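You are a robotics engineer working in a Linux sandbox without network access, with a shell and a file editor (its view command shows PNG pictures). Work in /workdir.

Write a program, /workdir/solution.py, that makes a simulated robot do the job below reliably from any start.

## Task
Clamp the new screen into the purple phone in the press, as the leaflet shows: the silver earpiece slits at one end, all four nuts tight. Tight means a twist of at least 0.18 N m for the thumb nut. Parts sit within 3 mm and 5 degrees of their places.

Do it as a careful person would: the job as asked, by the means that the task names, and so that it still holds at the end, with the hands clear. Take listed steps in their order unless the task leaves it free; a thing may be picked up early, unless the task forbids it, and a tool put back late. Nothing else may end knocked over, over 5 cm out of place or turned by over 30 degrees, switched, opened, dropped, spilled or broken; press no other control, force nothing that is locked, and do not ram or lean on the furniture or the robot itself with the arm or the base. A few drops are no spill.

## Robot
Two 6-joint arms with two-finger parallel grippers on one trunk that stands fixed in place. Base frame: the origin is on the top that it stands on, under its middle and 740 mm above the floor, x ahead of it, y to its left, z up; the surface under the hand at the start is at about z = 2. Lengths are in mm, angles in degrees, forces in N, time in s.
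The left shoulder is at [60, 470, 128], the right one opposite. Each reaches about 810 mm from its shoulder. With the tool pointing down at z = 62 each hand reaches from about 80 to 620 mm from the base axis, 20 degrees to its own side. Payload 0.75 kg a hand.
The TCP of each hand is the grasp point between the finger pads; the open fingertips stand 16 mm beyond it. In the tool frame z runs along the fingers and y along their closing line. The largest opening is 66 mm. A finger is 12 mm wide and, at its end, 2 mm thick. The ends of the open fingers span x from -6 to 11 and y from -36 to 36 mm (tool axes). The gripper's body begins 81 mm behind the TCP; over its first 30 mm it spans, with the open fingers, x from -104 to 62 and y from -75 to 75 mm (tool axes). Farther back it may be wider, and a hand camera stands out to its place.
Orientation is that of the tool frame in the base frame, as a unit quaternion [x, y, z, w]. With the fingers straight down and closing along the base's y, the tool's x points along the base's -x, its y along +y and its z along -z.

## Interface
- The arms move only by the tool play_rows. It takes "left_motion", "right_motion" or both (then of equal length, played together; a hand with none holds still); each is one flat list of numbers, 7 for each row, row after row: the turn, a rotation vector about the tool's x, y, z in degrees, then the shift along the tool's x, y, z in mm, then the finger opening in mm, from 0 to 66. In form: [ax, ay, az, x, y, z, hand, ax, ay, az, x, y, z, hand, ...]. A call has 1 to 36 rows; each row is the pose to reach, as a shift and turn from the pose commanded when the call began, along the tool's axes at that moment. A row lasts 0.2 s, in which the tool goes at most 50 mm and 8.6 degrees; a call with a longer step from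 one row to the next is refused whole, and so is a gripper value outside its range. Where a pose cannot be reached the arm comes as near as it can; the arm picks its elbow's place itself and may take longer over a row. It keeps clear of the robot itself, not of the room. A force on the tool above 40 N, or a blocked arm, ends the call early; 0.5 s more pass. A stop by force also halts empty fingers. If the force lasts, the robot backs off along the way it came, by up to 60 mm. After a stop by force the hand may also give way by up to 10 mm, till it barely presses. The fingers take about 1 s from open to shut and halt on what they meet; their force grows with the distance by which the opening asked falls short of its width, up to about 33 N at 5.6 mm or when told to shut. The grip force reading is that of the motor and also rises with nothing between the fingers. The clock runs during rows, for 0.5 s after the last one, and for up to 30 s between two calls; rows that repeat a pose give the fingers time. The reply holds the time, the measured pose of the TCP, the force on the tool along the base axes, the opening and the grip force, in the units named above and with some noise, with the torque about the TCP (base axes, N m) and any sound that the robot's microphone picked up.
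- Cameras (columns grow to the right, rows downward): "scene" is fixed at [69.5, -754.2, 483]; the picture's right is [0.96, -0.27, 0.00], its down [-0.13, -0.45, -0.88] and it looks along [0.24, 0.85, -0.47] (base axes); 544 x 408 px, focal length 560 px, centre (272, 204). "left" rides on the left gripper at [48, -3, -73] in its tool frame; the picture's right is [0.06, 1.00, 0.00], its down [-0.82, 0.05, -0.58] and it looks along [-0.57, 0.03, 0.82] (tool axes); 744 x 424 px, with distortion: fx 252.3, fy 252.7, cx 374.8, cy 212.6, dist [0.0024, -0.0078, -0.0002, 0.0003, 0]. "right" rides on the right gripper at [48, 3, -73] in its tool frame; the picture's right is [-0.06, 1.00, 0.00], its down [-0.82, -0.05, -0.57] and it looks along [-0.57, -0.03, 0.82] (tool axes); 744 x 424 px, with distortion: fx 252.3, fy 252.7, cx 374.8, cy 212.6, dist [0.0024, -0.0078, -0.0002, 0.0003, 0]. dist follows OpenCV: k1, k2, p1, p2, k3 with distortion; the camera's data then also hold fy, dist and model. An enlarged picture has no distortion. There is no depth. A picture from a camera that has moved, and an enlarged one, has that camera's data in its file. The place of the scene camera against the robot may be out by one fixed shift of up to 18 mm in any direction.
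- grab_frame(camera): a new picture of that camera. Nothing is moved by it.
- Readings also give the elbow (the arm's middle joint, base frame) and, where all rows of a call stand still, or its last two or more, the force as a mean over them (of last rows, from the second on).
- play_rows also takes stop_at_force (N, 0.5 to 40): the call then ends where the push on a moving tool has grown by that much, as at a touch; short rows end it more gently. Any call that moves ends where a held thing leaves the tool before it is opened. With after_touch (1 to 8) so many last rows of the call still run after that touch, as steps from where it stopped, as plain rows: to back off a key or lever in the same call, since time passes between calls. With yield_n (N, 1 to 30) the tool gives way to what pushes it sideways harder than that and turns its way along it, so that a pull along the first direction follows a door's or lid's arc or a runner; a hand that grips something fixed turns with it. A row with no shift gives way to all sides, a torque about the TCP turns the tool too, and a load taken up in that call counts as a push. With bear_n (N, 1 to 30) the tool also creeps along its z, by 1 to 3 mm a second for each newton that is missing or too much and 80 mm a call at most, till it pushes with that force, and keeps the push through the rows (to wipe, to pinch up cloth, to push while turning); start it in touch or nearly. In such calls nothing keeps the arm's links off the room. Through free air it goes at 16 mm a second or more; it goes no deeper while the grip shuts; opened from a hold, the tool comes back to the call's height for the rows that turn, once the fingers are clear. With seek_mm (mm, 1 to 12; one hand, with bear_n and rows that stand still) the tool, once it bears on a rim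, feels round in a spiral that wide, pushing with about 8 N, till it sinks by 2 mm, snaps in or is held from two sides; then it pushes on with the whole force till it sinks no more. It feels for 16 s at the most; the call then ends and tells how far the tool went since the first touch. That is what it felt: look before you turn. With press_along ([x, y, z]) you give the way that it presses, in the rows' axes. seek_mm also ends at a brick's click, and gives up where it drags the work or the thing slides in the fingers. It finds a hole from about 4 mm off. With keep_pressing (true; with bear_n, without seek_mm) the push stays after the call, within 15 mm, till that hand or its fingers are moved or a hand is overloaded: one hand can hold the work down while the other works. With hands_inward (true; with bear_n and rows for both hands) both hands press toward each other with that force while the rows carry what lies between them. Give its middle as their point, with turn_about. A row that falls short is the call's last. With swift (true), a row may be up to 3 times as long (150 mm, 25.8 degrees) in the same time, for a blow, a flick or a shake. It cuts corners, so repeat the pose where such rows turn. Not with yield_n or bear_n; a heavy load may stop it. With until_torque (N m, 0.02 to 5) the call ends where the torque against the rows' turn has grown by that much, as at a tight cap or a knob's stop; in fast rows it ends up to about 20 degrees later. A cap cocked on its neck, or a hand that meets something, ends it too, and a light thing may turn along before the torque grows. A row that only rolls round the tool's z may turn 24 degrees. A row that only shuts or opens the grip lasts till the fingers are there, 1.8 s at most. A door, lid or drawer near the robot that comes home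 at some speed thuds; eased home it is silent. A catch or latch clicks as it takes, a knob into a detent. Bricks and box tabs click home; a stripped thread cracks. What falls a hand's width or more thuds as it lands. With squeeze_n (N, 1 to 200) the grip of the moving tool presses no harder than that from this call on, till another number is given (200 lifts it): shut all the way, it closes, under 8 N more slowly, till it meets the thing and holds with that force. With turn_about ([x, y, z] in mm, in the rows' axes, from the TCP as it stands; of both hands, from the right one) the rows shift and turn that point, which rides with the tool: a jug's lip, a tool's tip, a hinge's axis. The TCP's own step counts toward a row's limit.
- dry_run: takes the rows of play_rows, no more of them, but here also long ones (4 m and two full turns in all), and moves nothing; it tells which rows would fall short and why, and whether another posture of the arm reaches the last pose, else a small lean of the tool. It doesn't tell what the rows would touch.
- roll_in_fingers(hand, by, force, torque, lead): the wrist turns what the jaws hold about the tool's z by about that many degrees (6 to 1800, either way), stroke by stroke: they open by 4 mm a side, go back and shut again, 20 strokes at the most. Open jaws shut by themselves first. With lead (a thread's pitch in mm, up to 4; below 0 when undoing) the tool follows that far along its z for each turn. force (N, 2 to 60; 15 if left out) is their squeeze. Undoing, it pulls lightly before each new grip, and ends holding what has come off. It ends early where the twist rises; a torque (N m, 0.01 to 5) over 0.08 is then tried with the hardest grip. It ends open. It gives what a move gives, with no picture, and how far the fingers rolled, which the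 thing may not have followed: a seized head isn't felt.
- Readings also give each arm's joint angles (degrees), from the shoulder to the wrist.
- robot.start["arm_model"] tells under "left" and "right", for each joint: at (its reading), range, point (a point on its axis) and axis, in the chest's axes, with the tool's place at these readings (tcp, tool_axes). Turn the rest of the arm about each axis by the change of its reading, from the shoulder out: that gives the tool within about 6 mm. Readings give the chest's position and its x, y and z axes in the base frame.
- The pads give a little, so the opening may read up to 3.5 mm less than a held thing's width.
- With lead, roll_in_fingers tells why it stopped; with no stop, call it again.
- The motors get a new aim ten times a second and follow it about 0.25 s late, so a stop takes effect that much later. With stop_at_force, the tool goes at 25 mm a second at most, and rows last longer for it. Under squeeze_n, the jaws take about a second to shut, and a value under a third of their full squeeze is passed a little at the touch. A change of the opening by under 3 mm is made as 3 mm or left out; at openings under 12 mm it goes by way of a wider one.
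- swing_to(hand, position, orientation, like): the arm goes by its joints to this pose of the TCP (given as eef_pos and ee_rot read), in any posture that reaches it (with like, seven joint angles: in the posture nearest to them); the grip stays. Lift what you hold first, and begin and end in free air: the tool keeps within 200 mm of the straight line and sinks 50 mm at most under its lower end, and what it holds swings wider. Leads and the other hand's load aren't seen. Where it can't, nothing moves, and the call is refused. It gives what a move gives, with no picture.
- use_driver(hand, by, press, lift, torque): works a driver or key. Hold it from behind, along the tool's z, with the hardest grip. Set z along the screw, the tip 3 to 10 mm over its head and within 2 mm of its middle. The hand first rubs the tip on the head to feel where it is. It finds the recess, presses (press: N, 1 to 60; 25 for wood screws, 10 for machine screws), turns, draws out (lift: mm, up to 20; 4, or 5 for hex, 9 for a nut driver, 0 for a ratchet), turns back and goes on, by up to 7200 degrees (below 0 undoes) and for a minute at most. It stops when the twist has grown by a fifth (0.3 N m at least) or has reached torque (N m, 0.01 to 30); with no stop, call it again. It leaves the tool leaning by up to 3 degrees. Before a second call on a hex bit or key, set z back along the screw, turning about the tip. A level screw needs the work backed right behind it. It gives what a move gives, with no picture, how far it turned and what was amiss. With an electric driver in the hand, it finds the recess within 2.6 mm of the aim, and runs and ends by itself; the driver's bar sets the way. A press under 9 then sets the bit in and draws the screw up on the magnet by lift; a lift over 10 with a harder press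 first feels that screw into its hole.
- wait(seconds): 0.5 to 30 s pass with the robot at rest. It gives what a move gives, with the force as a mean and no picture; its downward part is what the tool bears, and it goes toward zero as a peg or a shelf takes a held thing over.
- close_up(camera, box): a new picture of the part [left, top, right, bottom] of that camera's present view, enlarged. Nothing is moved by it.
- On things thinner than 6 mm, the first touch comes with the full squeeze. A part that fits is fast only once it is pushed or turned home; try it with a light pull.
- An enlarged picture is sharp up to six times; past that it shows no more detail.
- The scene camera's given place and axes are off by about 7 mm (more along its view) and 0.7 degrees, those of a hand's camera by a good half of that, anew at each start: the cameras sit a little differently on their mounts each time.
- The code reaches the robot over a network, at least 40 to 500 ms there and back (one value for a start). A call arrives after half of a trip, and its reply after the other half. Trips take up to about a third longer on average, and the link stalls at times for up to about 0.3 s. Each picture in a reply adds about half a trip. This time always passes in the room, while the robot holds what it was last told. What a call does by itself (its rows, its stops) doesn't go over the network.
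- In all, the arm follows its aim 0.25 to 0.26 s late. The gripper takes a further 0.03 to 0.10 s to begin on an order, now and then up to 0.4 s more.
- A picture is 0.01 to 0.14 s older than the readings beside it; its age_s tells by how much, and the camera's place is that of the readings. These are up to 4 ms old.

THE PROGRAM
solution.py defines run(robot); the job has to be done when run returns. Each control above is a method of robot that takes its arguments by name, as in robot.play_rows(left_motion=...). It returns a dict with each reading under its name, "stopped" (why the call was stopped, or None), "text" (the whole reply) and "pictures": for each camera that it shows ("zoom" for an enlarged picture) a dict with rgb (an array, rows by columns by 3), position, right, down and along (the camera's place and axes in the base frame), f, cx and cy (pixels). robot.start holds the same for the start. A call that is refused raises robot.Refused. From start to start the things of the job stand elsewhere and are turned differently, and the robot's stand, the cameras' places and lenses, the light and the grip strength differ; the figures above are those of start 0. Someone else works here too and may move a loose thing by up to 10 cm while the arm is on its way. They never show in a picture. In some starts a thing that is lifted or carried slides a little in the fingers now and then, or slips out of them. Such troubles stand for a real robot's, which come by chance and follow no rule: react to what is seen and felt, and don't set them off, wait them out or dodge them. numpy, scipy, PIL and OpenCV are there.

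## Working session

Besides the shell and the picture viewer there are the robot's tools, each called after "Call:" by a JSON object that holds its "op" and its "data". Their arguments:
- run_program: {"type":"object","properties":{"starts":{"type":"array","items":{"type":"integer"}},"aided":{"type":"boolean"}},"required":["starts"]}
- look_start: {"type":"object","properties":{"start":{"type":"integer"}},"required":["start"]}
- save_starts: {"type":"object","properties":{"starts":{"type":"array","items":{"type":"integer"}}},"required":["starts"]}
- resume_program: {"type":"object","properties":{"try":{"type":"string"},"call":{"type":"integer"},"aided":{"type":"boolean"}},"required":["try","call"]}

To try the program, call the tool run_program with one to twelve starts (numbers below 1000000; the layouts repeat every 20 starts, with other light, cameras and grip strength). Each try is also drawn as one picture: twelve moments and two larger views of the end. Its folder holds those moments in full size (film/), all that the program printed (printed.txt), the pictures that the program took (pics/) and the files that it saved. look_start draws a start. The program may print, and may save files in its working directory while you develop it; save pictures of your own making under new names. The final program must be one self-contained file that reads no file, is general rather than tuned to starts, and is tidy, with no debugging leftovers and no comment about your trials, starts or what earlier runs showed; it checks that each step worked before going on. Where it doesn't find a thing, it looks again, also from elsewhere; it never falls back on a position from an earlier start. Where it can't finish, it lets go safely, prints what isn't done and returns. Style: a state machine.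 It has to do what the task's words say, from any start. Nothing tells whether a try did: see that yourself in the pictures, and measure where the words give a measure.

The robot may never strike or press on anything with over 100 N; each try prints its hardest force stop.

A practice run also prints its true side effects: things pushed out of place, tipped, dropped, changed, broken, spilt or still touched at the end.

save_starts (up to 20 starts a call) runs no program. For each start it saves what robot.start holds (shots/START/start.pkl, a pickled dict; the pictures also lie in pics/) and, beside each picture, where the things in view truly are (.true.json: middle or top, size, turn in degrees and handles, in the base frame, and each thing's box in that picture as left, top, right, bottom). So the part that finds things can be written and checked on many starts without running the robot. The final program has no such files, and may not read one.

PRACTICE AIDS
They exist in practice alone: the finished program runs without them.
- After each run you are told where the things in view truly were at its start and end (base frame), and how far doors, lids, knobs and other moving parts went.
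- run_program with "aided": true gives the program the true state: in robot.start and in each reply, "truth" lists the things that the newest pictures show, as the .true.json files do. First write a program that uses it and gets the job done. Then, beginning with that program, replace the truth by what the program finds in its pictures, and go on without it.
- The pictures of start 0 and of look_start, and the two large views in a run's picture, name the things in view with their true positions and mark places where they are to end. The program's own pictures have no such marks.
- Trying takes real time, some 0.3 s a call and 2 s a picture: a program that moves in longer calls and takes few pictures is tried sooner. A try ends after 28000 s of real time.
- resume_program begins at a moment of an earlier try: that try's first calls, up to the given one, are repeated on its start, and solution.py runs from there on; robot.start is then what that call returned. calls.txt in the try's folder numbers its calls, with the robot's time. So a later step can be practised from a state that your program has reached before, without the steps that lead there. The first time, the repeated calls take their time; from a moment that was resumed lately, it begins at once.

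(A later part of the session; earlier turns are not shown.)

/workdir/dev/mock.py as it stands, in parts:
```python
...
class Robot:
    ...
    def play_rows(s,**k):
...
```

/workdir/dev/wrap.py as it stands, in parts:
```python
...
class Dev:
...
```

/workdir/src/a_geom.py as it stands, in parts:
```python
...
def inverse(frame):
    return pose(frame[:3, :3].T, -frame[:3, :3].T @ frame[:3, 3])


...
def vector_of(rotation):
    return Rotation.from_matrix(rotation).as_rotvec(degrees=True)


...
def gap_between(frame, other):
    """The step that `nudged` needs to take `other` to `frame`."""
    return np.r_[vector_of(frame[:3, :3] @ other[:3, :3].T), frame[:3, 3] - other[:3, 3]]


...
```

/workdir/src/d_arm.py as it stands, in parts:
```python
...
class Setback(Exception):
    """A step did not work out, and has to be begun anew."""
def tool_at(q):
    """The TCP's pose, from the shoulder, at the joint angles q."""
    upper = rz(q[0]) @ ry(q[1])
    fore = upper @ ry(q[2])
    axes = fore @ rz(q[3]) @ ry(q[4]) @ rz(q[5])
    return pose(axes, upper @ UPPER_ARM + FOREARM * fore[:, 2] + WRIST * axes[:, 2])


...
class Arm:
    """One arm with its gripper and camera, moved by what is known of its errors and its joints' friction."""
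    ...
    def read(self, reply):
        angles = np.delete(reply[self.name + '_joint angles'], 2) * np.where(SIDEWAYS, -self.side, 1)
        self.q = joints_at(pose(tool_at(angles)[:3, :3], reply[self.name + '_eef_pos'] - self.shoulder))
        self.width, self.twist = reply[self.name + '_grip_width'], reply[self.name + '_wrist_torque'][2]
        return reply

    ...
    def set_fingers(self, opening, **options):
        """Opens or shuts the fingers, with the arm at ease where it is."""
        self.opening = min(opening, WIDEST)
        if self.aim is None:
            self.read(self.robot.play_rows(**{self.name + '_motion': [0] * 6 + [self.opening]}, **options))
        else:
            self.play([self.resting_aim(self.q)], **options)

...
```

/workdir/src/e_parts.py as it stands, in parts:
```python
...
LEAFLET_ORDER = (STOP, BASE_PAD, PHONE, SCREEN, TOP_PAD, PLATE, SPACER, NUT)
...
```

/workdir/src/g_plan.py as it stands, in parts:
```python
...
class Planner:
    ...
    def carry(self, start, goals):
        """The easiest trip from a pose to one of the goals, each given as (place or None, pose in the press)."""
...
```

```bash
cd /workdir; grep "STATE\|PRINT\|locate thumb nut q[01].[7-90]\|sink\|fingers" runs/034_start25/notes.txt | awk -F'[][ ]' '$2<500' | cut -c1-150 | uniq -w 30 | head -70
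```

```text
[444 0] STATE seek
[444 0] PRINT Looking for the thumb nut again.
[447 808]   locate thumb nut q0.08 n9 [247.18   3.33  25.93] gap [ -3.18  -2.97 160.53  -0.25   0.82   8.93] tilt 176.9
[447 808] STATE choose
[447 808] STATE approach thumb nut right place None cost 22.9 lean 142 shift None at [ 0.18 -2.94]
[449 824]   locate thumb nut q0.94 n109 [237.74  -7.96  63.86] gap [-0.51  0.33 -0.05 -0.55  0.79  0.35] tilt 179.9
[451 827]   locate thumb nut q0.91 n105 [237.54  -8.23  63.76] gap [ 0.2   0.02  0.1  -0.21 -0.27 -0.1 ] tilt 179.8
[453 831] STATE grasp
[454 834]   sink z 52.1 miss [ 0.07  0.03 -0.33  0.49  0.09 -0.52] F [0.9, 0.8, 2.8] w 37.0
[455 835]   fingers (0,) {'squeeze_n': 30} w 24.4 grip 33.0
[456 837] STATE bring
[457 842] STATE put_down
[459 846]   sink z 16.1 miss [-0.07 -0.16  0.38  1.03 -0.19  1.4 ] F [-1.0, -0.4, 6.5] w 24.4
[459 846] STATE release
[460 847]   fingers (33,) {} w 33.4 grip 0.1
[461 850] STATE seek
[461 850] PRINT Looking for the thumb nut again.
[464 855]   locate thumb nut q0.86 n116 [ 254.57 -152.59   14.82] gap [  3.49  -3.27  95.72  -8.19 -13.78  -0.74] tilt 89.9
[464 855] STATE choose
[464 855] STATE approach thumb nut right place None cost 3.2 lean 52 shift None at [-0.45 -6.12]
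[466 865]   locate thumb nut q0.97 n122 [ 254.51 -152.15   14.56] gap [ 2.18  0.03  0.04 -0.05  0.44 -0.26] tilt 89.7
[468 868]   locate thumb nut q0.98 n123 [ 254.71 -152.16   14.44] gap [ 0.38  0.07  0.05  0.19 -0.01 -0.12] tilt 89.8
[469 870] STATE grasp
[470 872]   sink z 8.8 miss [-0.08  0.03 -0.52 -0.27  0.76  0.89] F [-0.4, -0.4, 2.9] w 37.4
[471 874]   fingers (0,) {'squeeze_n': 30} w 23.1 grip 33.3
[472 876] STATE bring
[473 880] STATE put_down
[475 883]   sink z 10.5 miss [ 0.07 -0.32  0.43  0.56 -0.05  0.66] F [-0.9, 0.5, 6.1] w 23.1
[475 883] STATE release
[476 885]   fingers (33,) {} w 33.2 grip 0.0
[477 888] STATE seek
[477 888] PRINT Looking for the thumb nut again.
[480 893]   locate thumb nut q0.99 n107 [ 247.8  -168.25    2.7 ] gap [ 0.35 -0.17  7.39  0.32  1.68 -0.3 ] tilt 0.4
[480 893] STATE choose
[480 893] STATE approach thumb nut right place 2 cost 1.2 lean 0 shift None at [1.5 2.6]
[482 900]   locate thumb nut q0.97 n100 [ 247.16 -169.15    1.95] gap [-0.19 -0.02 -0.28 -0.65 -0.9  -0.75] tilt 0.2
[484 903]   locate thumb nut q0.99 n112 [ 247.02 -169.3     1.63] gap [-0.31  0.1   0.05 -0.13 -0.15 -0.33] tilt 0.2
[486 907] STATE grasp
[487 909]   sink z 4.5 miss [ 0.12 -0.01 -0.06 -0.46 -0.23  0.64] F [0.8, 1.3, 3.3] w 37.2
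[488 911]   fingers (0,) {'squeeze_n': 30} w 24.8 grip 32.2
[489 913] STATE bring
[490 916] PRINT Setback in bring: the right arm was stopped: stopped in row 8 (right hand): the held thing left the tool; the commanded pose is now th
[490 916] STATE recover
[491 917]   fingers (0,) {} w 0.0 grip 24.4
[492 918]   fingers (37.0,) {} w 37.0 grip 0.0
[494 922] STATE seek
[494 922] PRINT Looking for the thumb nut again.
[497 924]   locate thumb nut q1.00 n103 [249.13 -93.53   2.62] gap [  0.34  -0.17 -10.67   0.13   0.72  -0.38] tilt 0.4
[497 924] STATE choose
[497 924] STATE approach thumb nut right place 2 cost 1.2 lean 0 shift None at [0. 3.]
[499 935]   locate thumb nut q0.94 n102 [249.11 -93.56   2.14] gap [-0.18  0.2  -0.2  -0.03 -0.03 -0.48] tilt 0.1
```

```bash
cd /workdir && cat > exp/drops.py <<'E'
DROP = dict(zip(LEAFLET_ORDER, (0.12, 0.6, 0.7, 0.7, 0.3, 0.4, 0.1, 0.3)))
class Inj: rng = None; left = None; had = {}
_play = Arm.play
def _inj_play(arm, aims, **options):
    job = Dev.job
    if Inj.rng is None: Inj.rng = np.random.default_rng(int(abs(Dev.robot.start['left_force'][1]) * 1000 + abs(Dev.robot.start['right_eef_pos'][0]) * 10 + Dev.robot.start['pictures']['left']['rgb'].sum()))
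    if not job.holding: Inj.left = None
    elif arm.opening == 0 and len(aims) > 2:
        kind = job.carry.part.kind
        if Inj.left is None:
            p = DROP[kind] * (0.35 if Inj.had.get(id(job.carry.part), 0) or Inj.had.get(kind) and len(kind.places) == 1 else 1)
            Inj.left = int(Inj.rng.integers(5, 34)) if Inj.rng.random() < p else 1e9
        if Inj.left < len(aims):
            n = Inj.left; Inj.left = 1e9; Inj.had[kind] = 1
            steps = [arm.aim] + list(aims[:n + 2])
            if arm.aim is not None and all(np.abs(gap_between(tool_at(a), tool_at(b))[:3]).max() < 5.5 and np.linalg.norm(gap_between(tool_at(a), tool_at(b))[3:]) < 46 for a, b in zip(steps, steps[1:])) and len(steps) < 36:
                shifts = [inverse(tool_at(arm.aim)) @ tool_at(a) for a in steps[1:]]
                rows = np.concatenate([np.r_[vector_of(s[:3, :3]), s[:3, 3], 0 if i < n else min(66, kind.width + 10)] for i, s in enumerate(shifts)])
                try: arm.read(arm.robot.play_rows(**{arm.name + '_motion': rows.tolist()}))
                except arm.robot.Refused: return _play(arm, aims, **options)
            else:
                if n: _play(arm, aims[:n])
                arm.set_fingers(kind.width + 10)
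            arm.aim = None
            raise Setback(f'INJECTED drop of {kind.name} at {(inverse(job.bench.press) @ arm.hand)[:3, 3].round()}')
        Inj.left -= len(aims)
    return _play(arm, aims, **options)
Arm.play = _inj_play
STOP_AT = lambda job, name: name == 'run_down' or Dev.calls > 900
E
python3 build.py exp exp/drops.py
```

```text
1960 lines
```

Call:
{"op": "run_program", "data": {"starts": [46,50,51,52,53,54,55,56,57,58,59,60]}}

```text
start 46: the program ran to its end; ended at 1176 s after 536 calls; force stops 0; side effects: none; picture: runs/035_start46/film.png
truly, at the start (base frame, mm): corner stop middle [248.0, 238.0, 8.0], turned 2.0 degrees; corner stop middle [247.0, 337.0, 8.0], turned 14.0 degrees; corner stop middle [196.0, 401.0, 7.0], turned -159.0 degrees; corner stop middle [163.0, 350.0, 8.0], turned 7.0 degrees; base pad middle [367.0, 162.0, 12.0], turned -95.0 degrees; glued phone body middle [316.0, 319.0, 6.0], turned 84.0 degrees; new screen middle [370.0, -2.0, 10.0], turned -93.0 degrees; top pad middle [398.0, -154.0, 6.0], turned 89.0 degrees; pressure plate middle [182.0, -110.0, 20.0], turned 171.0 degrees; nylon spacer middle [176.0, 254.0, 7.0], turned 145.0 degrees; nylon spacer middle [388.0, 263.0, 7.0], turned -65.0 degrees; nylon spacer middle [158.0, 4.0, 6.0], turned -118.0 degrees; nylon spacer middle [441.0, 251.0, 7.0], turned -101.0 degrees; thumb nut middle [448.0, 127.0, 9.0], turned -76.0 degrees; thumb nut middle [454.0, 1.0, 9.0], turned -165.0 degrees; thumb nut middle [322.0, -135.0, 9.0], turned -80.0 degrees
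truly, at the end (base frame, mm): corner stop middle [218.0, 145.0, 24.0], turned 90.0 degrees; corner stop middle [219.0, 16.0, 24.0], turned 180.0 degrees; corner stop middle [281.0, 15.0, 24.0], turned -90.0 degrees; base pad middle [272.0, 93.0, 41.0], turned -90.0 degrees; glued phone body middle [316.0, 319.0, 6.0], turned 84.0 degrees; new screen middle [370.0, -2.0, 10.0], turned -93.0 degrees; top pad middle [398.0, -154.0, 6.0], turned 89.0 degrees; pressure plate middle [182.0, -110.0, 20.0], turned 171.0 degrees; nylon spacer middle [176.0, 254.0, 7.0], turned 145.0 degrees; nylon spacer middle [388.0, 263.0, 7.0], turned -65.0 degrees; nylon spacer middle [158.0, 4.0, 6.0], turned -118.0 degrees; nylon spacer middle [441.0, 251.0, 7.0], turned -101.0 degrees; thumb nut middle [448.0, 127.0, 9.0], turned -76.0 degrees; thumb nut middle [454.0, 1.0, 9.0], turned -165.0 degrees; thumb nut middle [322.0, -135.0, 9.0], turned -80.0 degrees; thumb nut middle [467.0, -177.0, 9.0], turned -139.0 degrees
[185] Setback in bring: INJECTED drop of base pad at [-1. -4. 45.]
[189] Looking for the base pad again.
[194] Looking for the base pad again.
[204] Looking for the base pad again.
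[213] Looking for the base pad again.
[222] Looking for the base pad again.
[231] Looking for the base pad again.
[240] Looking for the base pad again.
[249] Looking for the base pad again.
[258] Looking for the base pad again.
[267] Looking for the base pad again.
[276] Looking for the base pad again.
[285] Looking for the base pad again.
[294] Looking for the base pad again.
[303] Looking for the base pad again.
[312] Looking for the base pad again.
[321] Looking for the base pad again.
[330] Looking for the base pad again.
[339] Looking for the base pad again.
[348] Looking for the base pad again.
[357] Looking for the base pad again.
[366] Looking for the base pad again.
[375] Looking for the base pad again.
[384] Looking for the base pad again.
[393] Looking for the base pad again.
[402] Looking for the base pad again.
[411] Looking for the base pad again.
[420] Looking for the base pad again.
[429] Looking for the base pad again.
[438] Looking for the base pad again.
[447] Looking for the base pad again.
[456] Looking for the base pad again.
[465] Looking for the base pad again.
[474] Looking for the base pad again.
[483] Looking for the base pad again.
[492] Looking for the base pad again.
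[501] Looking for the base pad again.
[510] Looking for the base pad again.
[519] Looking for the base pad again.
[528] Looking for the base pad again.
[536] Not done: 1 x base pad to place, 1 x phone to place, 1 x screen to place, 1 x top pad to place, 1 x pressure plate to place, 4 x spacer to place, 4 x thumb nut to place, 4 x thumb nut to tighten.
calls 536 sim 1176 real 1582 cpu 244

start 50: the program ran to its end; ended at 1457 s after 844 calls; force stops 0; side effects: none; picture: runs/035_start50/film.png
truly, at the start (base frame, mm): corner stop middle [154.0, -61.0, 8.0], turned 108.0 degrees; corner stop middle [399.0, 195.0, 8.0], turned 37.0 degrees; corner stop middle [267.0, 267.0, 8.0], turned -147.0 degrees; corner stop middle [131.0, 269.0, 8.0], turned 71.0 degrees; base pad middle [324.0, 154.0, 12.0], turned -88.0 degrees; glued phone body middle [292.0, 376.0, 6.0], turned -79.0 degrees; new screen middle [320.0, 8.0, 10.0], turned -90.0 degrees; top pad middle [312.0, -191.0, 6.0], turned -97.0 degrees; pressure plate middle [136.0, -198.0, 20.0], turned -56.0 degrees; nylon spacer middle [389.0, 303.0, 7.0], turned 145.0 degrees; nylon spacer middle [380.0, 352.0, 7.0], turned 163.0 degrees; nylon spacer middle [200.0, 325.0, 7.0], turned 149.0 degrees; nylon spacer middle [382.0, -214.0, 7.0], turned -136.0 degrees; thumb nut middle [388.0, 78.0, 9.0], turned -156.0 degrees; thumb nut middle [411.0, -4.0, 9.0], turned -90.0 degrees; thumb nut middle [382.0, -62.0, 9.0], turned -45.0 degrees
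truly, at the end (base frame, mm): corner stop middle [168.0, 16.0, 24.0], turned -178.0 degrees; corner stop middle [231.0, 145.0, 24.0], turned 0.0 degrees; corner stop middle [232.0, 15.0, 24.0], turned -91.0 degrees; corner stop middle [168.0, 144.0, 24.0], turned 89.0 degrees; base pad middle [198.0, 80.0, 21.0], turned -90.0 degrees; glued phone body middle [200.0, 81.0, 27.0], turned -90.0 degrees; new screen middle [200.0, 80.0, 30.0], turned -90.0 degrees; top pad middle [200.0, 79.0, 35.0], turned -90.0 degrees; pressure plate middle [200.0, 79.0, 57.0], turned -90.0 degrees; nylon spacer middle [154.0, 113.0, 54.0], turned -171.0 degrees; nylon spacer middle [246.0, 48.0, 54.0], turned -55.0 degrees; nylon spacer middle [246.0, 112.0, 54.0], turned 83.0 degrees; nylon spacer middle [154.0, 48.0, 54.0], turned -143.0 degrees; thumb nut middle [154.0, 112.0, 72.0], turned -110.0 degrees; thumb nut middle [246.0, 112.0, 72.0], turned -7.0 degrees; thumb nut middle [154.0, 48.0, 72.0], turned -75.0 degrees
[201] Setback in align: INJECTED drop of base pad at [ 1. -4. 18.]
[205] Looking for the base pad again.
[223] Setback in bring: INJECTED drop of phone at [53. 64. 60.]
[227] Looking for the phone again.
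[238] Setback in grasp: the fingers did not get down beside the phone
[250] Setback in grasp: the fingers did not get down beside the phone
[260] Setback in grasp: the fingers did not get down beside the phone
[271] Setback in grasp: the fingers did not get down beside the phone
[282] Setback in grasp: the fingers did not get down beside the phone
[294] Setback in grasp: the fingers did not get down beside the phone
[307] Setback in grasp: the fingers did not get down beside the phone
[317] Setback in grasp: the fingers did not get down beside the phone
[327] Setback in grasp: the fingers did not get down beside the phone
[338] Setback in grasp: the fingers did not get down beside the phone
[349] Setback in grasp: the fingers did not get down beside the phone
[360] Setback in grasp: the fingers did not get down beside the phone
[371] Setback in grasp: the fingers did not get down beside the phone
[385] Setback in grasp: the fingers did not get down beside the phone
[439] Setback in grasp: the left arm was stopped: stopped in row 3 (left hand): the held thing left the tool; the commanded pose is now the measured one
[443] Looking for the screen again.
[462] Setback in bring: INJECTED drop of screen at [ 90. -53.  62.]
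[466] Looking for the screen again.
[525] Setback in bring: INJECTED drop of top pad at [ 65. -65.  61.]
[529] Looking for the top pad again.
[564] Looking for the pressure plate again.
[617] Setback in bring: INJECTED drop of spacer at [  93. -110.   20.]
[621] Looking for the spacer again.
calls 844 sim 1457 real 2054 cpu 100

start 51: the program ran to its end; ended at 1114 s after 605 calls; force stops 0; side effects: none; picture: runs/035_start51/film.png
truly, at the start (base frame, mm): corner stop middle [402.0, 309.0, 8.0], turned -169.0 degrees; corner stop middle [257.0, 386.0, 8.0], turned 45.0 degrees; corner stop middle [159.0, 318.0, 7.0], turned 82.0 degrees; corner stop middle [249.0, 278.0, 8.0], turned -134.0 degrees; base pad middle [370.0, 202.0, 12.0], turned -90.0 degrees; glued phone body middle [354.0, 429.0, 6.0], turned -91.0 degrees; new screen middle [370.0, 58.0, 10.0], turned -90.0 degrees; top pad middle [426.0, -186.0, 6.0], turned -179.0 degrees; pressure plate middle [214.0, -131.0, 20.0], turned 171.0 degrees; nylon spacer middle [316.0, 295.0, 7.0], turned 115.0 degrees; nylon spacer middle [267.0, -35.0, 7.0], turned 55.0 degrees; nylon spacer middle [424.0, 426.0, 7.0], turned -105.0 degrees; nylon spacer middle [430.0, 213.0, 7.0], turned 44.0 degrees; thumb nut middle [435.0, 96.0, 9.0], turned -90.0 degrees; thumb nut middle [447.0, 35.0, 9.0], turned -86.0 degrees; thumb nut middle [390.0, -41.0, 9.0], turned -74.0 degrees
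truly, at the end (base frame, mm): corner stop middle [217.0, 193.0, 24.0], turned 91.0 degrees; corner stop middle [282.0, 64.0, 24.0], turned -89.0 degrees; corner stop middle [218.0, 64.0, 24.0], turned 180.0 degrees; base pad middle [250.0, 128.0, 21.0], turned -90.0 degrees; glued phone body middle [249.0, 128.0, 27.0], turned -89.0 degrees; new screen middle [249.0, 127.0, 30.0], turned -89.0 degrees; top pad middle [249.0, 128.0, 35.0], turned 90.0 degrees; pressure plate middle [249.0, 128.0, 57.0], turned -90.0 degrees; nylon spacer middle [295.0, 97.0, 54.0], turned -55.0 degrees; nylon spacer middle [204.0, 96.0, 54.0], turned -34.0 degrees; nylon spacer middle [203.0, 160.0, 54.0], turned 62.0 degrees; thumb nut middle [296.0, 97.0, 72.0], turned 80.0 degrees; thumb nut middle [203.0, 160.0, 72.0], turned -82.0 degrees; thumb nut middle [204.0, 96.0, 72.0], turned -94.0 degrees; press base middle [249.0, 129.0, 35.0], turned -89.0 degrees; lens cloth middle [356.0, -521.0, 20.0], its own corners [[264.0, -490.0, 6.0], [278.0, -569.0, 13.0], [434.0, -522.0, 3.0], [387.0, -416.0, 3.0]], 27% lying open
[184] Setback in bring: INJECTED drop of base pad at [92. 48. 62.]
[188] Looking for the base pad again.
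[200] Setback in bring: INJECTED drop of base pad at [ 1. -2. 26.]
[204] Looking for the base pad again.
[315] Setback in bring: INJECTED drop of pressure plate at [ -18. -229.   53.]
[319] Looking for the pressure plate again.
[455] Setback in bring: INJECTED drop of thumb nut at [39. 17. 61.]
[459] Looking for the thumb nut again.
[526] Setback in align: INJECTED drop of thumb nut at [-45. -30.  58.]
[529] Setback in recover: the right arm was stopped: stopped in row 6 (right hand): the held thing left the tool; the commanded pose is now the measured one
[533] Looking for the thumb nut again.
[556] Setback in align: the thumb nut is not seen in the fingers
[561] Setback in align: the thumb nut is not seen in the fingers
[566] Setback in align: the thumb nut is not seen in the fingers
[571] Setback in align: the thumb nut is not seen in the fingers
calls 605 sim 1113 real 1558 cpu 59

start 52: the program ran to its end; ended at 1200 s after 663 calls; force stops 0; side effects: none; picture: runs/035_start52/film.png
truly, at the start (base frame, mm): corner stop middle [123.0, 315.0, 8.0], turned 109.0 degrees; corner stop middle [130.0, 179.0, 8.0], turned 83.0 degrees; corner stop middle [379.0, 231.0, 8.0], turned -35.0 degrees; corner stop middle [181.0, 242.0, 8.0], turned 168.0 degrees; base pad middle [322.0, 107.0, 12.0], turned -91.0 degrees; glued phone body middle [305.0, 252.0, 6.0], turned -90.0 degrees; new screen middle [320.0, -42.0, 10.0], turned -90.0 degrees; top pad middle [239.0, -188.0, 6.0], turned -99.0 degrees; pressure plate middle [121.0, -229.0, 20.0], turned 4.0 degrees; nylon spacer middle [431.0, 308.0, 6.0], turned 88.0 degrees; nylon spacer middle [198.0, 168.0, 7.0], turned -73.0 degrees; nylon spacer middle [381.0, 139.0, 7.0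], turned 2.0 degrees; thumb nut middle [400.0, 6.0, 9.0], turned -100.0 degrees; thumb nut middle [379.0, -61.0, 9.0], turned -98.0 degrees; thumb nut middle [393.0, -125.0, 9.0], turned -104.0 degrees; thumb nut middle [428.0, -230.0, 8.0], turned -163.0 degrees
truly, at the end (base frame, mm): corner stop middle [168.0, -34.0, 24.0], turned -179.0 degrees; corner stop middle [168.0, 94.0, 24.0], turned 87.0 degrees; corner stop middle [231.0, 94.0, 24.0], turned 3.0 degrees; corner stop middle [231.0, -34.0, 24.0], turned -1.0 degrees; base pad middle [200.0, 31.0, 21.0], turned -90.0 degrees; glued phone body middle [199.0, 30.0, 27.0], turned -90.0 degrees; new screen middle [199.0, 30.0, 30.0], turned -90.0 degrees; top pad middle [200.0, 29.0, 35.0], turned -90.0 degrees; pressure plate middle [200.0, 29.0, 57.0], turned 90.0 degrees; nylon spacer middle [154.0, -1.0, 54.0], turned 53.0 degrees; nylon spacer middle [154.0, 62.0, 54.0], turned -82.0 degrees; nylon spacer middle [246.0, 61.0, 54.0], turned 144.0 degrees; nylon spacer middle [246.0, -2.0, 54.0], turned -112.0 degrees; thumb nut middle [154.0, 62.0, 72.0], turned -174.0 degrees; thumb nut middle [246.0, -2.0, 72.0], turned 165.0 degrees; thumb nut middle [154.0, -2.0, 72.0], turned -164.0 degrees
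[156] Setback in bring: INJECTED drop of corner stop at [25. 10. 64.]
[160] Looking for the corner stop again.
[231] Setback in align: INJECTED drop of base pad at [-2. -3. 21.]
[235] Looking for the base pad again.
[259] Setback in align: INJECTED drop of phone at [ 1. -3. 16.]
[263] Looking for the phone again.
[324] Setback in bring: INJECTED drop of top pad at [ 29. -62.  62.]
[328] Looking for the top pad again.
[500] Setback in bring: INJECTED drop of thumb nut at [102. -45.  39.]
[504] Looking for the thumb nut again.
[521] Looking for the thumb nut again.
[558] Setback in grasp: the right arm was stopped: stopped in row 6 (right hand): the held thing left the tool; the commanded pose is now the measured one
[562] Looking for the thumb nut again.
[605] Setback in align: INJECTED drop of thumb nut at [45. 29. 54.]
[609] Looking for the thumb nut again.
calls 663 sim 1199 real 1671 cpu 77

start 53: the program ran to its end; ended at 1250 s after 673 calls; force stops 0; side effects: none; picture: runs/035_start53/film.png
truly, at the start (base frame, mm): corner stop middle [116.0, 246.0, 8.0], turned 136.0 degrees; corner stop middle [176.0, 168.0, 8.0], turned -76.0 degrees; corner stop middle [106.0, 183.0, 7.0], turned 129.0 degrees; corner stop middle [208.0, 231.0, 8.0], turned 151.0 degrees; base pad middle [321.0, 106.0, 12.0], turned -81.0 degrees; glued phone body middle [335.0, 236.0, 6.0], turned -5.0 degrees; new screen middle [320.0, -42.0, 10.0], turned -90.0 degrees; top pad middle [283.0, -227.0, 6.0], turned -101.0 degrees; pressure plate middle [121.0, -244.0, 20.0], turned 2.0 degrees; nylon spacer middle [397.0, 153.0, 7.0], turned -129.0 degrees; nylon spacer middle [311.0, 350.0, 5.0], turned 176.0 degrees; nylon spacer middle [244.0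, 279.0, 7.0], turned -82.0 degrees; nylon spacer middle [387.0, 109.0, 7.0], turned -77.0 degrees; thumb nut middle [395.0, -12.0, 9.0], turned 81.0 degrees; thumb nut middle [407.0, -97.0, 9.0], turned 178.0 degrees; thumb nut middle [395.0, -166.0, 9.0], turned -134.0 degrees
truly, at the end (base frame, mm): 
[142] Setback in align: INJECTED drop of corner stop at [ 33. -71.  20.]
[146] Looking for the corner stop again.
[239] Setback in align: INJECTED drop of phone at [-1. -3. 20.]
[243] Looking for the phone again.
[264] Setback in bring: INJECTED drop of screen at [ 61. -28.  59.]
[268] Looking for the screen again.
[307] Setback in align: INJECTED drop of screen at [-1.  4. 18.]
[311] Looking for the screen again.
[358] Setback in align: INJECTED drop of pressure plate at [ 1.  1. 80.]
[362] Looking for the pressure plate again.
[405] Setback in bring: INJECTED drop of spacer at [110. 142.   9.]
[409] Looking for the spacer again.
[511] Setback in bring: INJECTED drop of thumb nut at [-11. -27.  67.]
[515] Looking for the thumb nut again.
[536] Setback in bring: INJECTED drop of thumb nut at [-37.  18.  61.]
[540] Looking for the thumb nut again.
[552] Setback in grasp: the fingers did not get down beside the thumb nut
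[563] Setback in grasp: the fingers did not get down beside the thumb nut
[623] Setback in bring: INJECTED drop of thumb nut at [37. -1. 73.]
[627] Looking for the thumb nut again.
[646] Looking for the thumb nut again.
[665] Setback in align: INJECTED drop of thumb nut at [-43.  29.  55.]
[669] Looking for the thumb nut again.
[673] Not done: 2 x thumb nut to place, 4 x thumb nut to tighten.
calls 673 sim 1250 real 1824 cpu 150

start 54: the program ran to its end; ended at 728 s after 384 calls; force stops 0; side effects: none; picture: runs/035_start54/film.png
truly, at the start (base frame, mm): corner stop middle [285.0, 324.0, 8.0], turned -121.0 degrees; corner stop middle [174.0, 365.0, 8.0], turned 67.0 degrees; corner stop middle [184.0, 286.0, 8.0], turned 6.0 degrees; corner stop middle [237.0, 364.0, 8.0], turned -87.0 degrees; base pad middle [370.0, 202.0, 12.0], turned -90.0 degrees; glued phone body middle [356.0, 364.0, 6.0], turned -86.0 degrees; new screen middle [370.0, 58.0, 10.0], turned -90.0 degrees; top pad middle [424.0, -173.0, 6.0], turned -129.0 degrees; pressure plate middle [230.0, -144.0, 20.0], turned -1.0 degrees; nylon spacer middle [446.0, 273.0, 7.0], turned 78.0 degrees; nylon spacer middle [285.0, 394.0, 7.0], turned -109.0 degrees; nylon spacer middle [455.0, 185.0, 7.0], turned -135.0 degrees; nylon spacer middle [427.0, 349.0, 7.0], turned 61.0 degrees; thumb nut middle [449.0, 111.0, 9.0], turned -74.0 degrees; thumb nut middle [441.0, 58.0, 9.0], turned -96.0 degrees; thumb nut middle [457.0, 6.0, 9.0], turned -155.0 degrees
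truly, at the end (base frame, mm): corner stop middle [219.0, 194.0, 24.0], turned 90.0 degrees; corner stop middle [281.0, 66.0, 24.0], turned -91.0 degrees; corner stop middle [281.0, 194.0, 24.0], turned 0.0 degrees; corner stop middle [219.0, 65.0, 24.0], turned 180.0 degrees; base pad middle [251.0, 131.0, 21.0], turned 90.0 degrees; glued phone body middle [251.0, 130.0, 27.0], turned -90.0 degrees; new screen middle [251.0, 130.0, 30.0], turned -90.0 degrees; top pad middle [183.0, 96.0, 50.0], turned 20.0 degrees; pressure plate middle [230.0, -144.0, 20.0], turned -1.0 degrees; nylon spacer middle [446.0, 273.0, 7.0], turned 78.0 degrees; nylon spacer middle [285.0, 394.0, 7.0], turned -109.0 degrees; nylon spacer middle [455.0, 185.0, 7.0], turned -135.0 degrees; nylon spacer middle [427.0, 349.0, 7.0], turned 61.0 degrees; thumb nut middle [449.0, 111.0, 9.0], turned -74.0 degrees; thumb nut middle [441.0, 58.0, 9.0], turned -96.0 degrees; thumb nut middle [457.0, 6.0, 9.0], turned -155.0 degrees
[188] Setback in grasp: INJECTED drop of base pad at [119.  70.  11.]
[192] Looking for the base pad again.
[232] Setback in grasp: INJECTED drop of phone at [105. 233.   7.]
[236] Looking for the phone again.
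[277] Setback in align: INJECTED drop of screen at [-1. -2. 20.]
[281] Looking for the screen again.
[321] Setback in bring: INJECTED drop of top pad at [-72. -30.  60.]
[325] Looking for the top pad again.
[384] Not done: 1 x top pad to place, 1 x pressure plate to place, 4 x spacer to place, 4 x thumb nut to place, 4 x thumb nut to tighten.
calls 384 sim 728 real 943 cpu 52

start 55: the program ran to its end; ended at 943 s after 567 calls; force stops 3, the hardest at 57 N; side effects: none; picture: runs/035_start55/film.png
truly, at the start (base frame, mm): corner stop middle [103.0, 142.0, 7.0], turned -137.0 degrees; corner stop middle [169.0, 223.0, 8.0], turned -14.0 degrees; corner stop middle [106.0, -13.0, 7.0], turned -12.0 degrees; base pad middle [320.0, 152.0, 12.0], turned -90.0 degrees; glued phone body middle [352.0, 308.0, 6.0], turned -108.0 degrees; new screen middle [320.0, 8.0, 10.0], turned -90.0 degrees; top pad middle [337.0, -189.0, 6.0], turned -78.0 degrees; pressure plate middle [169.0, -183.0, 20.0], turned 34.0 degrees; nylon spacer middle [386.0, 179.0, 7.0], turned 143.0 degrees; nylon spacer middle [179.0, 319.0, 7.0], turned -114.0 degrees; nylon spacer middle [221.0, 258.0, 7.0], turned -112.0 degrees; thumb nut middle [394.0, 129.0, 9.0], turned -114.0 degrees; thumb nut middle [385.0, 56.0, 9.0], turned -103.0 degrees; thumb nut middle [379.0, -38.0, 9.0], turned -92.0 degrees; thumb nut middle [366.0, -89.0, 9.0], turned 154.0 degrees; dust brush middle [350.0, -368.0, 7.0], turned 0.0 degrees
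truly, at the end (base frame, mm): corner stop middle [232.0, 144.0, 24.0], turned 0.0 degrees; corner stop middle [169.0, 144.0, 24.0], turned 90.0 degrees; corner stop middle [169.0, 15.0, 24.0], turned 180.0 degrees; corner stop middle [231.0, 15.0, 24.0], turned -90.0 degrees; base pad middle [201.0, 81.0, 21.0], turned -90.0 degrees; glued phone body middle [201.0, 79.0, 27.0], turned -90.0 degrees; new screen middle [210.0, 38.0, 32.0], turned -85.0 degrees; top pad middle [337.0, -189.0, 6.0], turned -78.0 degrees; pressure plate middle [169.0, -183.0, 20.0], turned 34.0 degrees; nylon spacer middle [141.0, 360.0, 7.0], turned -11.0 degrees; nylon spacer middle [386.0, 179.0, 7.0], turned 143.0 degrees; nylon spacer middle [179.0, 319.0, 7.0], turned -114.0 degrees; nylon spacer middle [221.0, 258.0, 7.0], turned -112.0 degrees; thumb nut middle [394.0, 129.0, 9.0], turned -114.0 degrees; thumb nut middle [385.0, 56.0, 9.0], turned -103.0 degrees; thumb nut middle [379.0, -38.0, 9.0], turned -92.0 degrees
[183] Setback in grasp: the fingers did not get down beside the corner stop
[204] Setback in grasp: the fingers did not get down beside the corner stop
[225] Setback in grasp: the fingers did not get down beside the corner stop
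[246] Setback in grasp: the fingers did not get down beside the corner stop
[267] Setback in grasp: the fingers did not get down beside the corner stop
[288] Setback in grasp: the fingers did not get down beside the corner stop
[309] Setback in grasp: the fingers did not get down beside the corner stop
[325] Setback in grasp: it found no way there; nothing moved
[345] Setback in grasp: the fingers did not get down beside the corner stop
[353] Setback in approach: it found no way there; nothing moved
[365] Setback in approach: it found no way there; nothing moved
[381] Setback in align: INJECTED drop of corner stop at [ 37. -65.  22.]
[385] Looking for the corner stop again.
[395] Looking for the corner stop again.
[405] The corner stop does not sit well.
[410] Setback in approach: the right arm was stopped: stopped in row 4 (right hand): the force on the tool passed its limit at 46 N (the readings are from after the stop); the commanded pose is now the measured one
[418] Setback in approach: the right arm was stopped: stopped in row 4 (right hand): the force on the tool passed its limit at 55 N (the readings are from after the stop); the commanded pose is now the measured one
[432] Setback in bring: the left arm was stopped: stopped in row 8 (left hand): the held thing left the tool; the commanded pose is now the measured one
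[436] Looking for the corner stop again.
[445] The corner stop does not sit well.
[450] Setback in approach: the right arm was stopped: stopped in row 4 (right hand): the force on the tool passed its limit at 57 N (the readings are from after the stop); the commanded pose is now the measured one
[455] Looking for the corner stop again.
[465] The corner stop does not sit well.
[506] Setback in align: INJECTED drop of base pad at [-2. -5. 23.]
[510] Looking for the base pad again.
[553] Setback in bring: INJECTED drop of screen at [ 32. -28.  60.]
[557] Looking for the screen again.
[564] Not done: 1 x screen to place, 1 x top pad to place, 1 x pressure plate to place, 4 x spacer to place, 4 x thumb nut to place, 4 x thumb nut to tighten.
calls 564 sim 942 real 1219 cpu 91

start 56: the program ran to its end; ended at 762 s after 468 calls; force stops 0; side effects: none; picture: runs/035_start56/film.png
truly, at the start (base frame, mm): corner stop middle [454.0, 323.0, 8.0], turned 110.0 degrees; corner stop middle [234.0, 216.0, 8.0], turned 15.0 degrees; corner stop middle [514.0, 308.0, 8.0], turned 88.0 degrees; base pad middle [425.0, 113.0, 12.0], turned -90.0 degrees; glued phone body middle [440.0, 248.0, 6.0], turned 0.0 degrees; new screen middle [415.0, -37.0, 10.0], turned -89.0 degrees; top pad middle [403.0, -259.0, 6.0], turned -169.0 degrees; pressure plate middle [233.0, -187.0, 20.0], turned -37.0 degrees; nylon spacer middle [208.0, 265.0, 6.0], turned 100.0 degrees; nylon spacer middle [306.0, 206.0, 7.0], turned -142.0 degrees; nylon spacer middle [333.0, 307.0, 7.0], turned 92.0 degrees; nylon spacer middle [510.0, 135.0, 7.0], turned -65.0 degrees; thumb nut middle [488.0, 49.0, 9.0], turned -108.0 degrees; thumb nut middle [486.0, -26.0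, 9.0], turned -95.0 degrees; thumb nut middle [405.0, -150.0, 9.0], turned -89.0 degrees; thumb nut middle [476.0, -142.0, 9.0], turned -102.0 degrees
truly, at the end (base frame, mm): corner stop middle [331.0, 95.0, 24.0], turned 0.0 degrees; corner stop middle [269.0, -35.0, 24.0], turned -180.0 degrees; corner stop middle [331.0, -35.0, 24.0], turned -90.0 degrees; corner stop middle [269.0, 94.0, 24.0], turned 90.0 degrees; base pad middle [299.0, 31.0, 21.0], turned -90.0 degrees; glued phone body middle [300.0, 30.0, 27.0], turned -90.0 degrees; new screen middle [300.0, 30.0, 30.0], turned -90.0 degrees; top pad middle [332.0, -16.0, 55.0], turned 109.0 degrees; pressure plate middle [233.0, -187.0, 20.0], turned -37.0 degrees; nylon spacer middle [208.0, 265.0, 6.0], turned 100.0 degrees; nylon spacer middle [306.0, 206.0, 7.0], turned -142.0 degrees; nylon spacer middle [333.0, 307.0, 7.0], turned 92.0 degrees; nylon spacer middle [510.0, 135.0, 7.0], turned -65.0 degrees; thumb nut middle [488.0, 49.0, 9.0], turned -108.0 degrees; thumb nut middle [486.0, -26.0, 9.0], turned -95.0 degrees; thumb nut middle [405.0, -150.0, 9.0], turned -89.0 degrees
[81] Looking for the corner stop again.
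[197] Setback in bring: INJECTED drop of base pad at [ 0. -3. 27.]
[201] Looking for the base pad again.
[248] Setback in bring: INJECTED drop of screen at [ 67. -33.  59.]
[252] Looking for the screen again.
[289] Setback in bring: INJECTED drop of top pad at [ 18. -24.  63.]
[293] Looking for the top pad again.
[304] Looking for the top pad again.
[309] Looking for the top pad again.
[314] Looking for the top pad again.
[319] Looking for the top pad again.
[324] Looking for the top pad again.
[329] Looking for the top pad again.
[334] Looking for the top pad again.
[339] Looking for the top pad again.
[344] Looking for the top pad again.
[349] Looking for the top pad again.
[354] Looking for the top pad again.
[359] Looking for the top pad again.
[364] Looking for the top pad again.
[369] Looking for the top pad again.
[374] Looking for the top pad again.
[379] Looking for the top pad again.
[384] Looking for the top pad again.
[389] Looking for the top pad again.
[394] Looking for the top pad again.
[399] Looking for the top pad again.
[404] Looking for the top pad again.
[409] Looking for the top pad again.
[414] Looking for the top pad again.
[419] Looking for the top pad again.
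[424] Looking for the top pad again.
[429] Looking for the top pad again.
[434] Looking for the top pad again.
[439] Looking for the top pad again.
[444] Looking for the top pad again.
[449] Looking for the top pad again.
[454] Looking for the top pad again.
[459] Looking for the top pad again.
[464] Looking for the top pad again.
[468] Not done: 1 x top pad to place, 1 x pressure plate to place, 4 x spacer to place, 4 x thumb nut to place, 4 x thumb nut to tighten.
calls 468 sim 762 real 1042 cpu 75

start 57: the program ran to its end; ended at 1017 s after 529 calls; force stops 0; side effects: none; picture: runs/035_start57/film.png
truly, at the start (base frame, mm): corner stop middle [484.0, 215.0, 8.0], turned -2.0 degrees; corner stop middle [242.0, 369.0, 8.0], turned -23.0 degrees; corner stop middle [352.0, 400.0, 7.0], turned 165.0 degrees; corner stop middle [265.0, 221.0, 8.0], turned 148.0 degrees; base pad middle [418.0, 157.0, 12.0], turned -93.0 degrees; glued phone body middle [405.0, 302.0, 6.0], turned -90.0 degrees; new screen middle [420.0, 8.0, 10.0], turned -90.0 degrees; top pad middle [344.0, -140.0, 6.0], turned -88.0 degrees; pressure plate middle [213.0, -124.0, 20.0], turned 58.0 degrees; nylon spacer middle [535.0, 378.0, 5.0], turned -37.0 degrees; nylon spacer middle [290.0, 326.0, 7.0], turned 54.0 degrees; nylon spacer middle [493.0, 382.0, 7.0], turned -73.0 degrees; nylon spacer middle [291.0, 371.0, 7.0], turned -90.0 degrees; thumb nut middle [493.0, 115.0, 9.0], turned 127.0 degrees; thumb nut middle [485.0, 16.0, 9.0], turned -157.0 degrees; thumb nut middle [485.0, -46.0, 9.0], turned -82.0 degrees
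truly, at the end (base frame, mm): corner stop middle [331.0, 144.0, 24.0], turned 0.0 degrees; corner stop middle [268.0, 15.0, 24.0], turned 180.0 degrees; corner stop middle [331.0, 15.0, 24.0], turned -88.0 degrees; corner stop middle [268.0, 144.0, 24.0], turned 86.0 degrees; glued phone body middle [300.0, 79.0, 27.0], turned -90.0 degrees; new screen middle [300.0, 79.0, 30.0], turned -90.0 degrees; top pad middle [301.0, 78.0, 35.0], turned -90.0 degrees; pressure plate middle [300.0, 81.0, 57.0], turned 90.0 degrees; nylon spacer middle [253.0, 112.0, 55.0], turned -128.0 degrees; nylon spacer middle [254.0, 49.0, 55.0], turned 109.0 degrees; nylon spacer middle [460.0, 237.0, 10.0], turned 138.0 degrees; nylon spacer middle [346.0, 113.0, 54.0], turned 163.0 degrees; thumb nut middle [493.0, 115.0, 9.0], turned 127.0 degrees; thumb nut middle [485.0, 16.0, 9.0], turned -157.0 degrees; thumb nut middle [485.0, -46.0, 9.0], turned -82.0 degrees; thumb nut middle [483.0, -176.0, 9.0], turned 106.0 degrees
[186] Setback in bring: INJECTED drop of base pad at [-1. -2. 26.]
[190] Looking for the base pad again.
[212] Setback in align: INJECTED drop of phone at [-0. -2. 21.]
[216] Looking for the phone again.
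[312] Setback in align: INJECTED drop of top pad at [-0.  1. 26.]
[316] Looking for the top pad again.
[340] Setback in align: INJECTED drop of pressure plate at [ 1. -2. 77.]
[356] Setback in insert: the pressure plate does not go in
[459] Setback in bring: INJECTED drop of spacer at [158. 148.  11.]
[463] Looking for the spacer again.
[469] Looking for the spacer again.
[529] Not done: 1 x spacer to place, 4 x thumb nut to place, 4 x thumb nut to tighten.
calls 529 sim 1017 real 1335 cpu 86

start 58: the program ran to its end; ended at 864 s after 550 calls; force stops 0; side effects: none; picture: runs/035_start58/film.png
truly, at the start (base frame, mm): corner stop middle [178.0, 352.0, 8.0], turned -176.0 degrees; corner stop middle [157.0, 271.0, 7.0], turned 89.0 degrees; corner stop middle [287.0, 337.0, 8.0], turned 38.0 degrees; corner stop middle [268.0, 271.0, 8.0], turned 164.0 degrees; base pad middle [370.0, 202.0, 12.0], turned -90.0 degrees; glued phone body middle [406.0, 445.0, 6.0], turned -83.0 degrees; new screen middle [374.0, 54.0, 10.0], turned -91.0 degrees; top pad middle [461.0, -179.0, 6.0], turned -153.0 degrees; pressure plate middle [155.0, -67.0, 19.0], turned -72.0 degrees; nylon spacer middle [462.0, 343.0, 7.0], turned -5.0 degrees; nylon spacer middle [434.0, 268.0, 7.0], turned 122.0 degrees; nylon spacer middle [422.0, 307.0, 7.0], turned 6.0 degrees; nylon spacer middle [455.0, 176.0, 7.0], turned 6.0 degrees; thumb nut middle [435.0, 129.0, 9.0], turned 168.0 degrees; thumb nut middle [307.0, -34.0, 9.0], turned -59.0 degrees; thumb nut middle [457.0, 4.0, 9.0], turned -93.0 degrees
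truly, at the end (base frame, mm): corner stop middle [219.0, 64.0, 24.0], turned -180.0 degrees; corner stop middle [218.0, 193.0, 24.0], turned 90.0 degrees; corner stop middle [280.0, 193.0, 24.0], turned 1.0 degrees; corner stop middle [281.0, 64.0, 24.0], turned -89.0 degrees; base pad middle [250.0, 128.0, 21.0], turned -89.0 degrees; glued phone body middle [250.0, 128.0, 27.0], turned -89.0 degrees; new screen middle [250.0, 129.0, 30.0], turned -89.0 degrees; top pad middle [251.0, 127.0, 35.0], turned -90.0 degrees; pressure plate middle [250.0, 128.0, 57.0], turned -89.0 degrees; nylon spacer middle [204.0, 97.0, 54.0], turned 163.0 degrees; nylon spacer middle [204.0, 160.0, 54.0], turned 143.0 degrees; nylon spacer middle [294.0, 161.0, 54.0], turned -40.0 degrees; nylon spacer middle [295.0, 98.0, 54.0], turned -23.0 degrees; thumb nut middle [295.0, 161.0, 72.0], turned 127.0 degrees; thumb nut middle [296.0, 97.0, 72.0], turned 173.0 degrees; thumb nut middle [204.0, 96.0, 72.0], turned -76.0 degrees
[235] Setback in bring: INJECTED drop of screen at [ 0. -3. 26.]
[239] Looking for the screen again.
[447] Setback in bring: INJECTED drop of thumb nut at [-35.  13.  69.]
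[451] Looking for the thumb nut again.
[491] Setback in align: INJECTED drop of thumb nut at [-45. -31.  53.]
calls 550 sim 863 real 1354 cpu 54

start 59: the program ran to its end; ended at 970 s after 615 calls; force stops 0; side effects: none; picture: runs/035_start59/film.png
truly, at the start (base frame, mm): corner stop middle [397.0, 278.0, 8.0], turned -1.0 degrees; corner stop middle [384.0, 121.0, 8.0], turned -173.0 degrees; corner stop middle [253.0, 349.0, 7.0], turned -116.0 degrees; corner stop middle [162.0, 185.0, 8.0], turned 93.0 degrees; base pad middle [320.0, 102.0, 12.0], turned -90.0 degrees; glued phone body middle [293.0, 250.0, 6.0], turned -89.0 degrees; new screen middle [320.0, -42.0, 10.0], turned -90.0 degrees; top pad middle [270.0, -256.0, 6.0], turned -86.0 degrees; pressure plate middle [118.0, -220.0, 20.0], turned 91.0 degrees; nylon spacer middle [197.0, 326.0, 7.0], turned 9.0 degrees; nylon spacer middle [219.0, 285.0, 7.0], turned -100.0 degrees; nylon spacer middle [410.0, 69.0, 7.0], turned 113.0 degrees; nylon spacer middle [127.0, -105.0, 7.0], turned 105.0 degrees; thumb nut middle [394.0, 21.0, 9.0], turned -79.0 degrees; thumb nut middle [297.0, -159.0, 9.0], turned -117.0 degrees; thumb nut middle [396.0, -151.0, 9.0], turned 114.0 degrees
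truly, at the end (base frame, mm): corner stop middle [168.0, -34.0, 24.0], turned 180.0 degrees; corner stop middle [232.0, 94.0, 24.0], turned 0.0 degrees; corner stop middle [231.0, -35.0, 24.0], turned -90.0 degrees; corner stop middle [168.0, 94.0, 24.0], turned 88.0 degrees; base pad middle [200.0, 30.0, 21.0], turned -90.0 degrees; glued phone body middle [200.0, 30.0, 27.0], turned -90.0 degrees; new screen middle [200.0, 31.0, 30.0], turned -90.0 degrees; top pad middle [200.0, 29.0, 35.0], turned -90.0 degrees; pressure plate middle [200.0, 30.0, 57.0], turned 90.0 degrees; nylon spacer middle [246.0, 62.0, 54.0], turned -81.0 degrees; nylon spacer middle [154.0, 62.0, 54.0], turned -84.0 degrees; nylon spacer middle [246.0, -1.0, 54.0], turned -98.0 degrees; nylon spacer middle [153.0, -2.0, 54.0], turned 98.0 degrees; thumb nut middle [154.0, 62.0, 72.0], turned 53.0 degrees; thumb nut middle [246.0, 62.0, 72.0], turned -74.0 degrees; thumb nut middle [154.0, -2.0, 72.0], turned 66.0 degrees
[85] Looking for the corner stop again.
[165] Setback in bring: INJECTED drop of corner stop at [ 32. -74.  28.]
[169] Looking for the corner stop again.
[207] Setback in bring: INJECTED drop of base pad at [ 0. -2. 27.]
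[211] Looking for the base pad again.
[231] Setback in bring: INJECTED drop of phone at [-1. -2. 61.]
[235] Looking for the phone again.
[249] Setback in put_down: INJECTED drop of phone at [119. 229.  -3.]
[253] Looking for the phone again.
[326] Setback in bring: INJECTED drop of top pad at [  78. -210.   29.]
[330] Looking for the top pad again.
[494] Setback in bring: INJECTED drop of thumb nut at [-35. -19.  63.]
[498] Looking for the thumb nut again.
[582] Setback in bring: INJECTED drop of thumb nut at [-28. -24.  64.]
[586] Looking for the thumb nut again.
calls 615 sim 970 real 1453 cpu 68

start 60: the program ran to its end; ended at 941 s after 613 calls; force stops 0; side effects: none; picture: runs/035_start60/film.png
truly, at the start (base frame, mm): corner stop middle [361.0, 214.0, 8.0], turned -88.0 degrees; corner stop middle [437.0, 104.0, 8.0], turned 122.0 degrees; corner stop middle [480.0, 288.0, 7.0], turned -128.0 degrees; corner stop middle [276.0, 224.0, 8.0], turned 40.0 degrees; base pad middle [365.0, 111.0, 12.0], turned -88.0 degrees; glued phone body middle [344.0, 328.0, 6.0], turned -96.0 degrees; new screen middle [369.0, -32.0, 10.0], turned -88.0 degrees; top pad middle [419.0, -248.0, 6.0], turned 160.0 degrees; pressure plate middle [175.0, -229.0, 20.0], turned -68.0 degrees; nylon spacer middle [444.0, 154.0, 7.0], turned 106.0 degrees; nylon spacer middle [221.0, 287.0, 7.0], turned -163.0 degrees; nylon spacer middle [244.0, -113.0, 7.0], turned -107.0 degrees; nylon spacer middle [321.0, -198.0, 7.0], turned -167.0 degrees; thumb nut middle [457.0, 49.0, 9.0], turned -97.0 degrees; thumb nut middle [460.0, -8.0, 9.0], turned -85.0 degrees; thumb nut middle [448.0, -65.0, 9.0], turned -121.0 degrees
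truly, at the end (base frame, mm): corner stop middle [218.0, 94.0, 24.0], turned 86.0 degrees; corner stop middle [219.0, -35.0, 24.0], turned 180.0 degrees; corner stop middle [282.0, -34.0, 24.0], turned -89.0 degrees; corner stop middle [281.0, 94.0, 24.0], turned 0.0 degrees; base pad middle [250.0, 30.0, 21.0], turned -90.0 degrees; glued phone body middle [250.0, 29.0, 27.0], turned -89.0 degrees; new screen middle [249.0, 29.0, 30.0], turned -89.0 degrees; top pad middle [250.0, 29.0, 35.0], turned -90.0 degrees; pressure plate middle [250.0, 31.0, 57.0], turned -90.0 degrees; nylon spacer middle [295.0, 62.0, 54.0], turned 56.0 degrees; nylon spacer middle [204.0, 63.0, 54.0], turned -173.0 degrees; nylon spacer middle [205.0, -2.0, 54.0], turned -99.0 degrees; nylon spacer middle [297.0, -2.0, 54.0], turned -83.0 degrees; thumb nut middle [296.0, 62.0, 72.0], turned 95.0 degrees; thumb nut middle [204.0, 62.0, 72.0], turned -114.0 degrees; thumb nut middle [204.0, -2.0, 72.0], turned 106.0 degrees
[211] Setback in bring: INJECTED drop of phone at [ 71. 101.  62.]
[215] Looking for the phone again.
[231] Setback in align: INJECTED drop of phone at [ 1. -4. 17.]
[235] Looking for the phone again.
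[288] Setback in bring: INJECTED drop of top pad at [14. -9. 62.]
[292] Looking for the top pad again.
[303] The top pad does not sit well.
[491] Setback in bring: INJECTED drop of thumb nut at [38. 17. 65.]
[495] Looking for the thumb nut again.
[537] Setback in bring: INJECTED drop of thumb nut at [ 29. -23.  67.]
[541] Looking for the thumb nut again.
[558] Setback in bring: INJECTED drop of thumb nut at [  -0. -161.   10.]
[562] Looking for the thumb nut again.
calls 613 sim 941 real 1355 cpu 70
```

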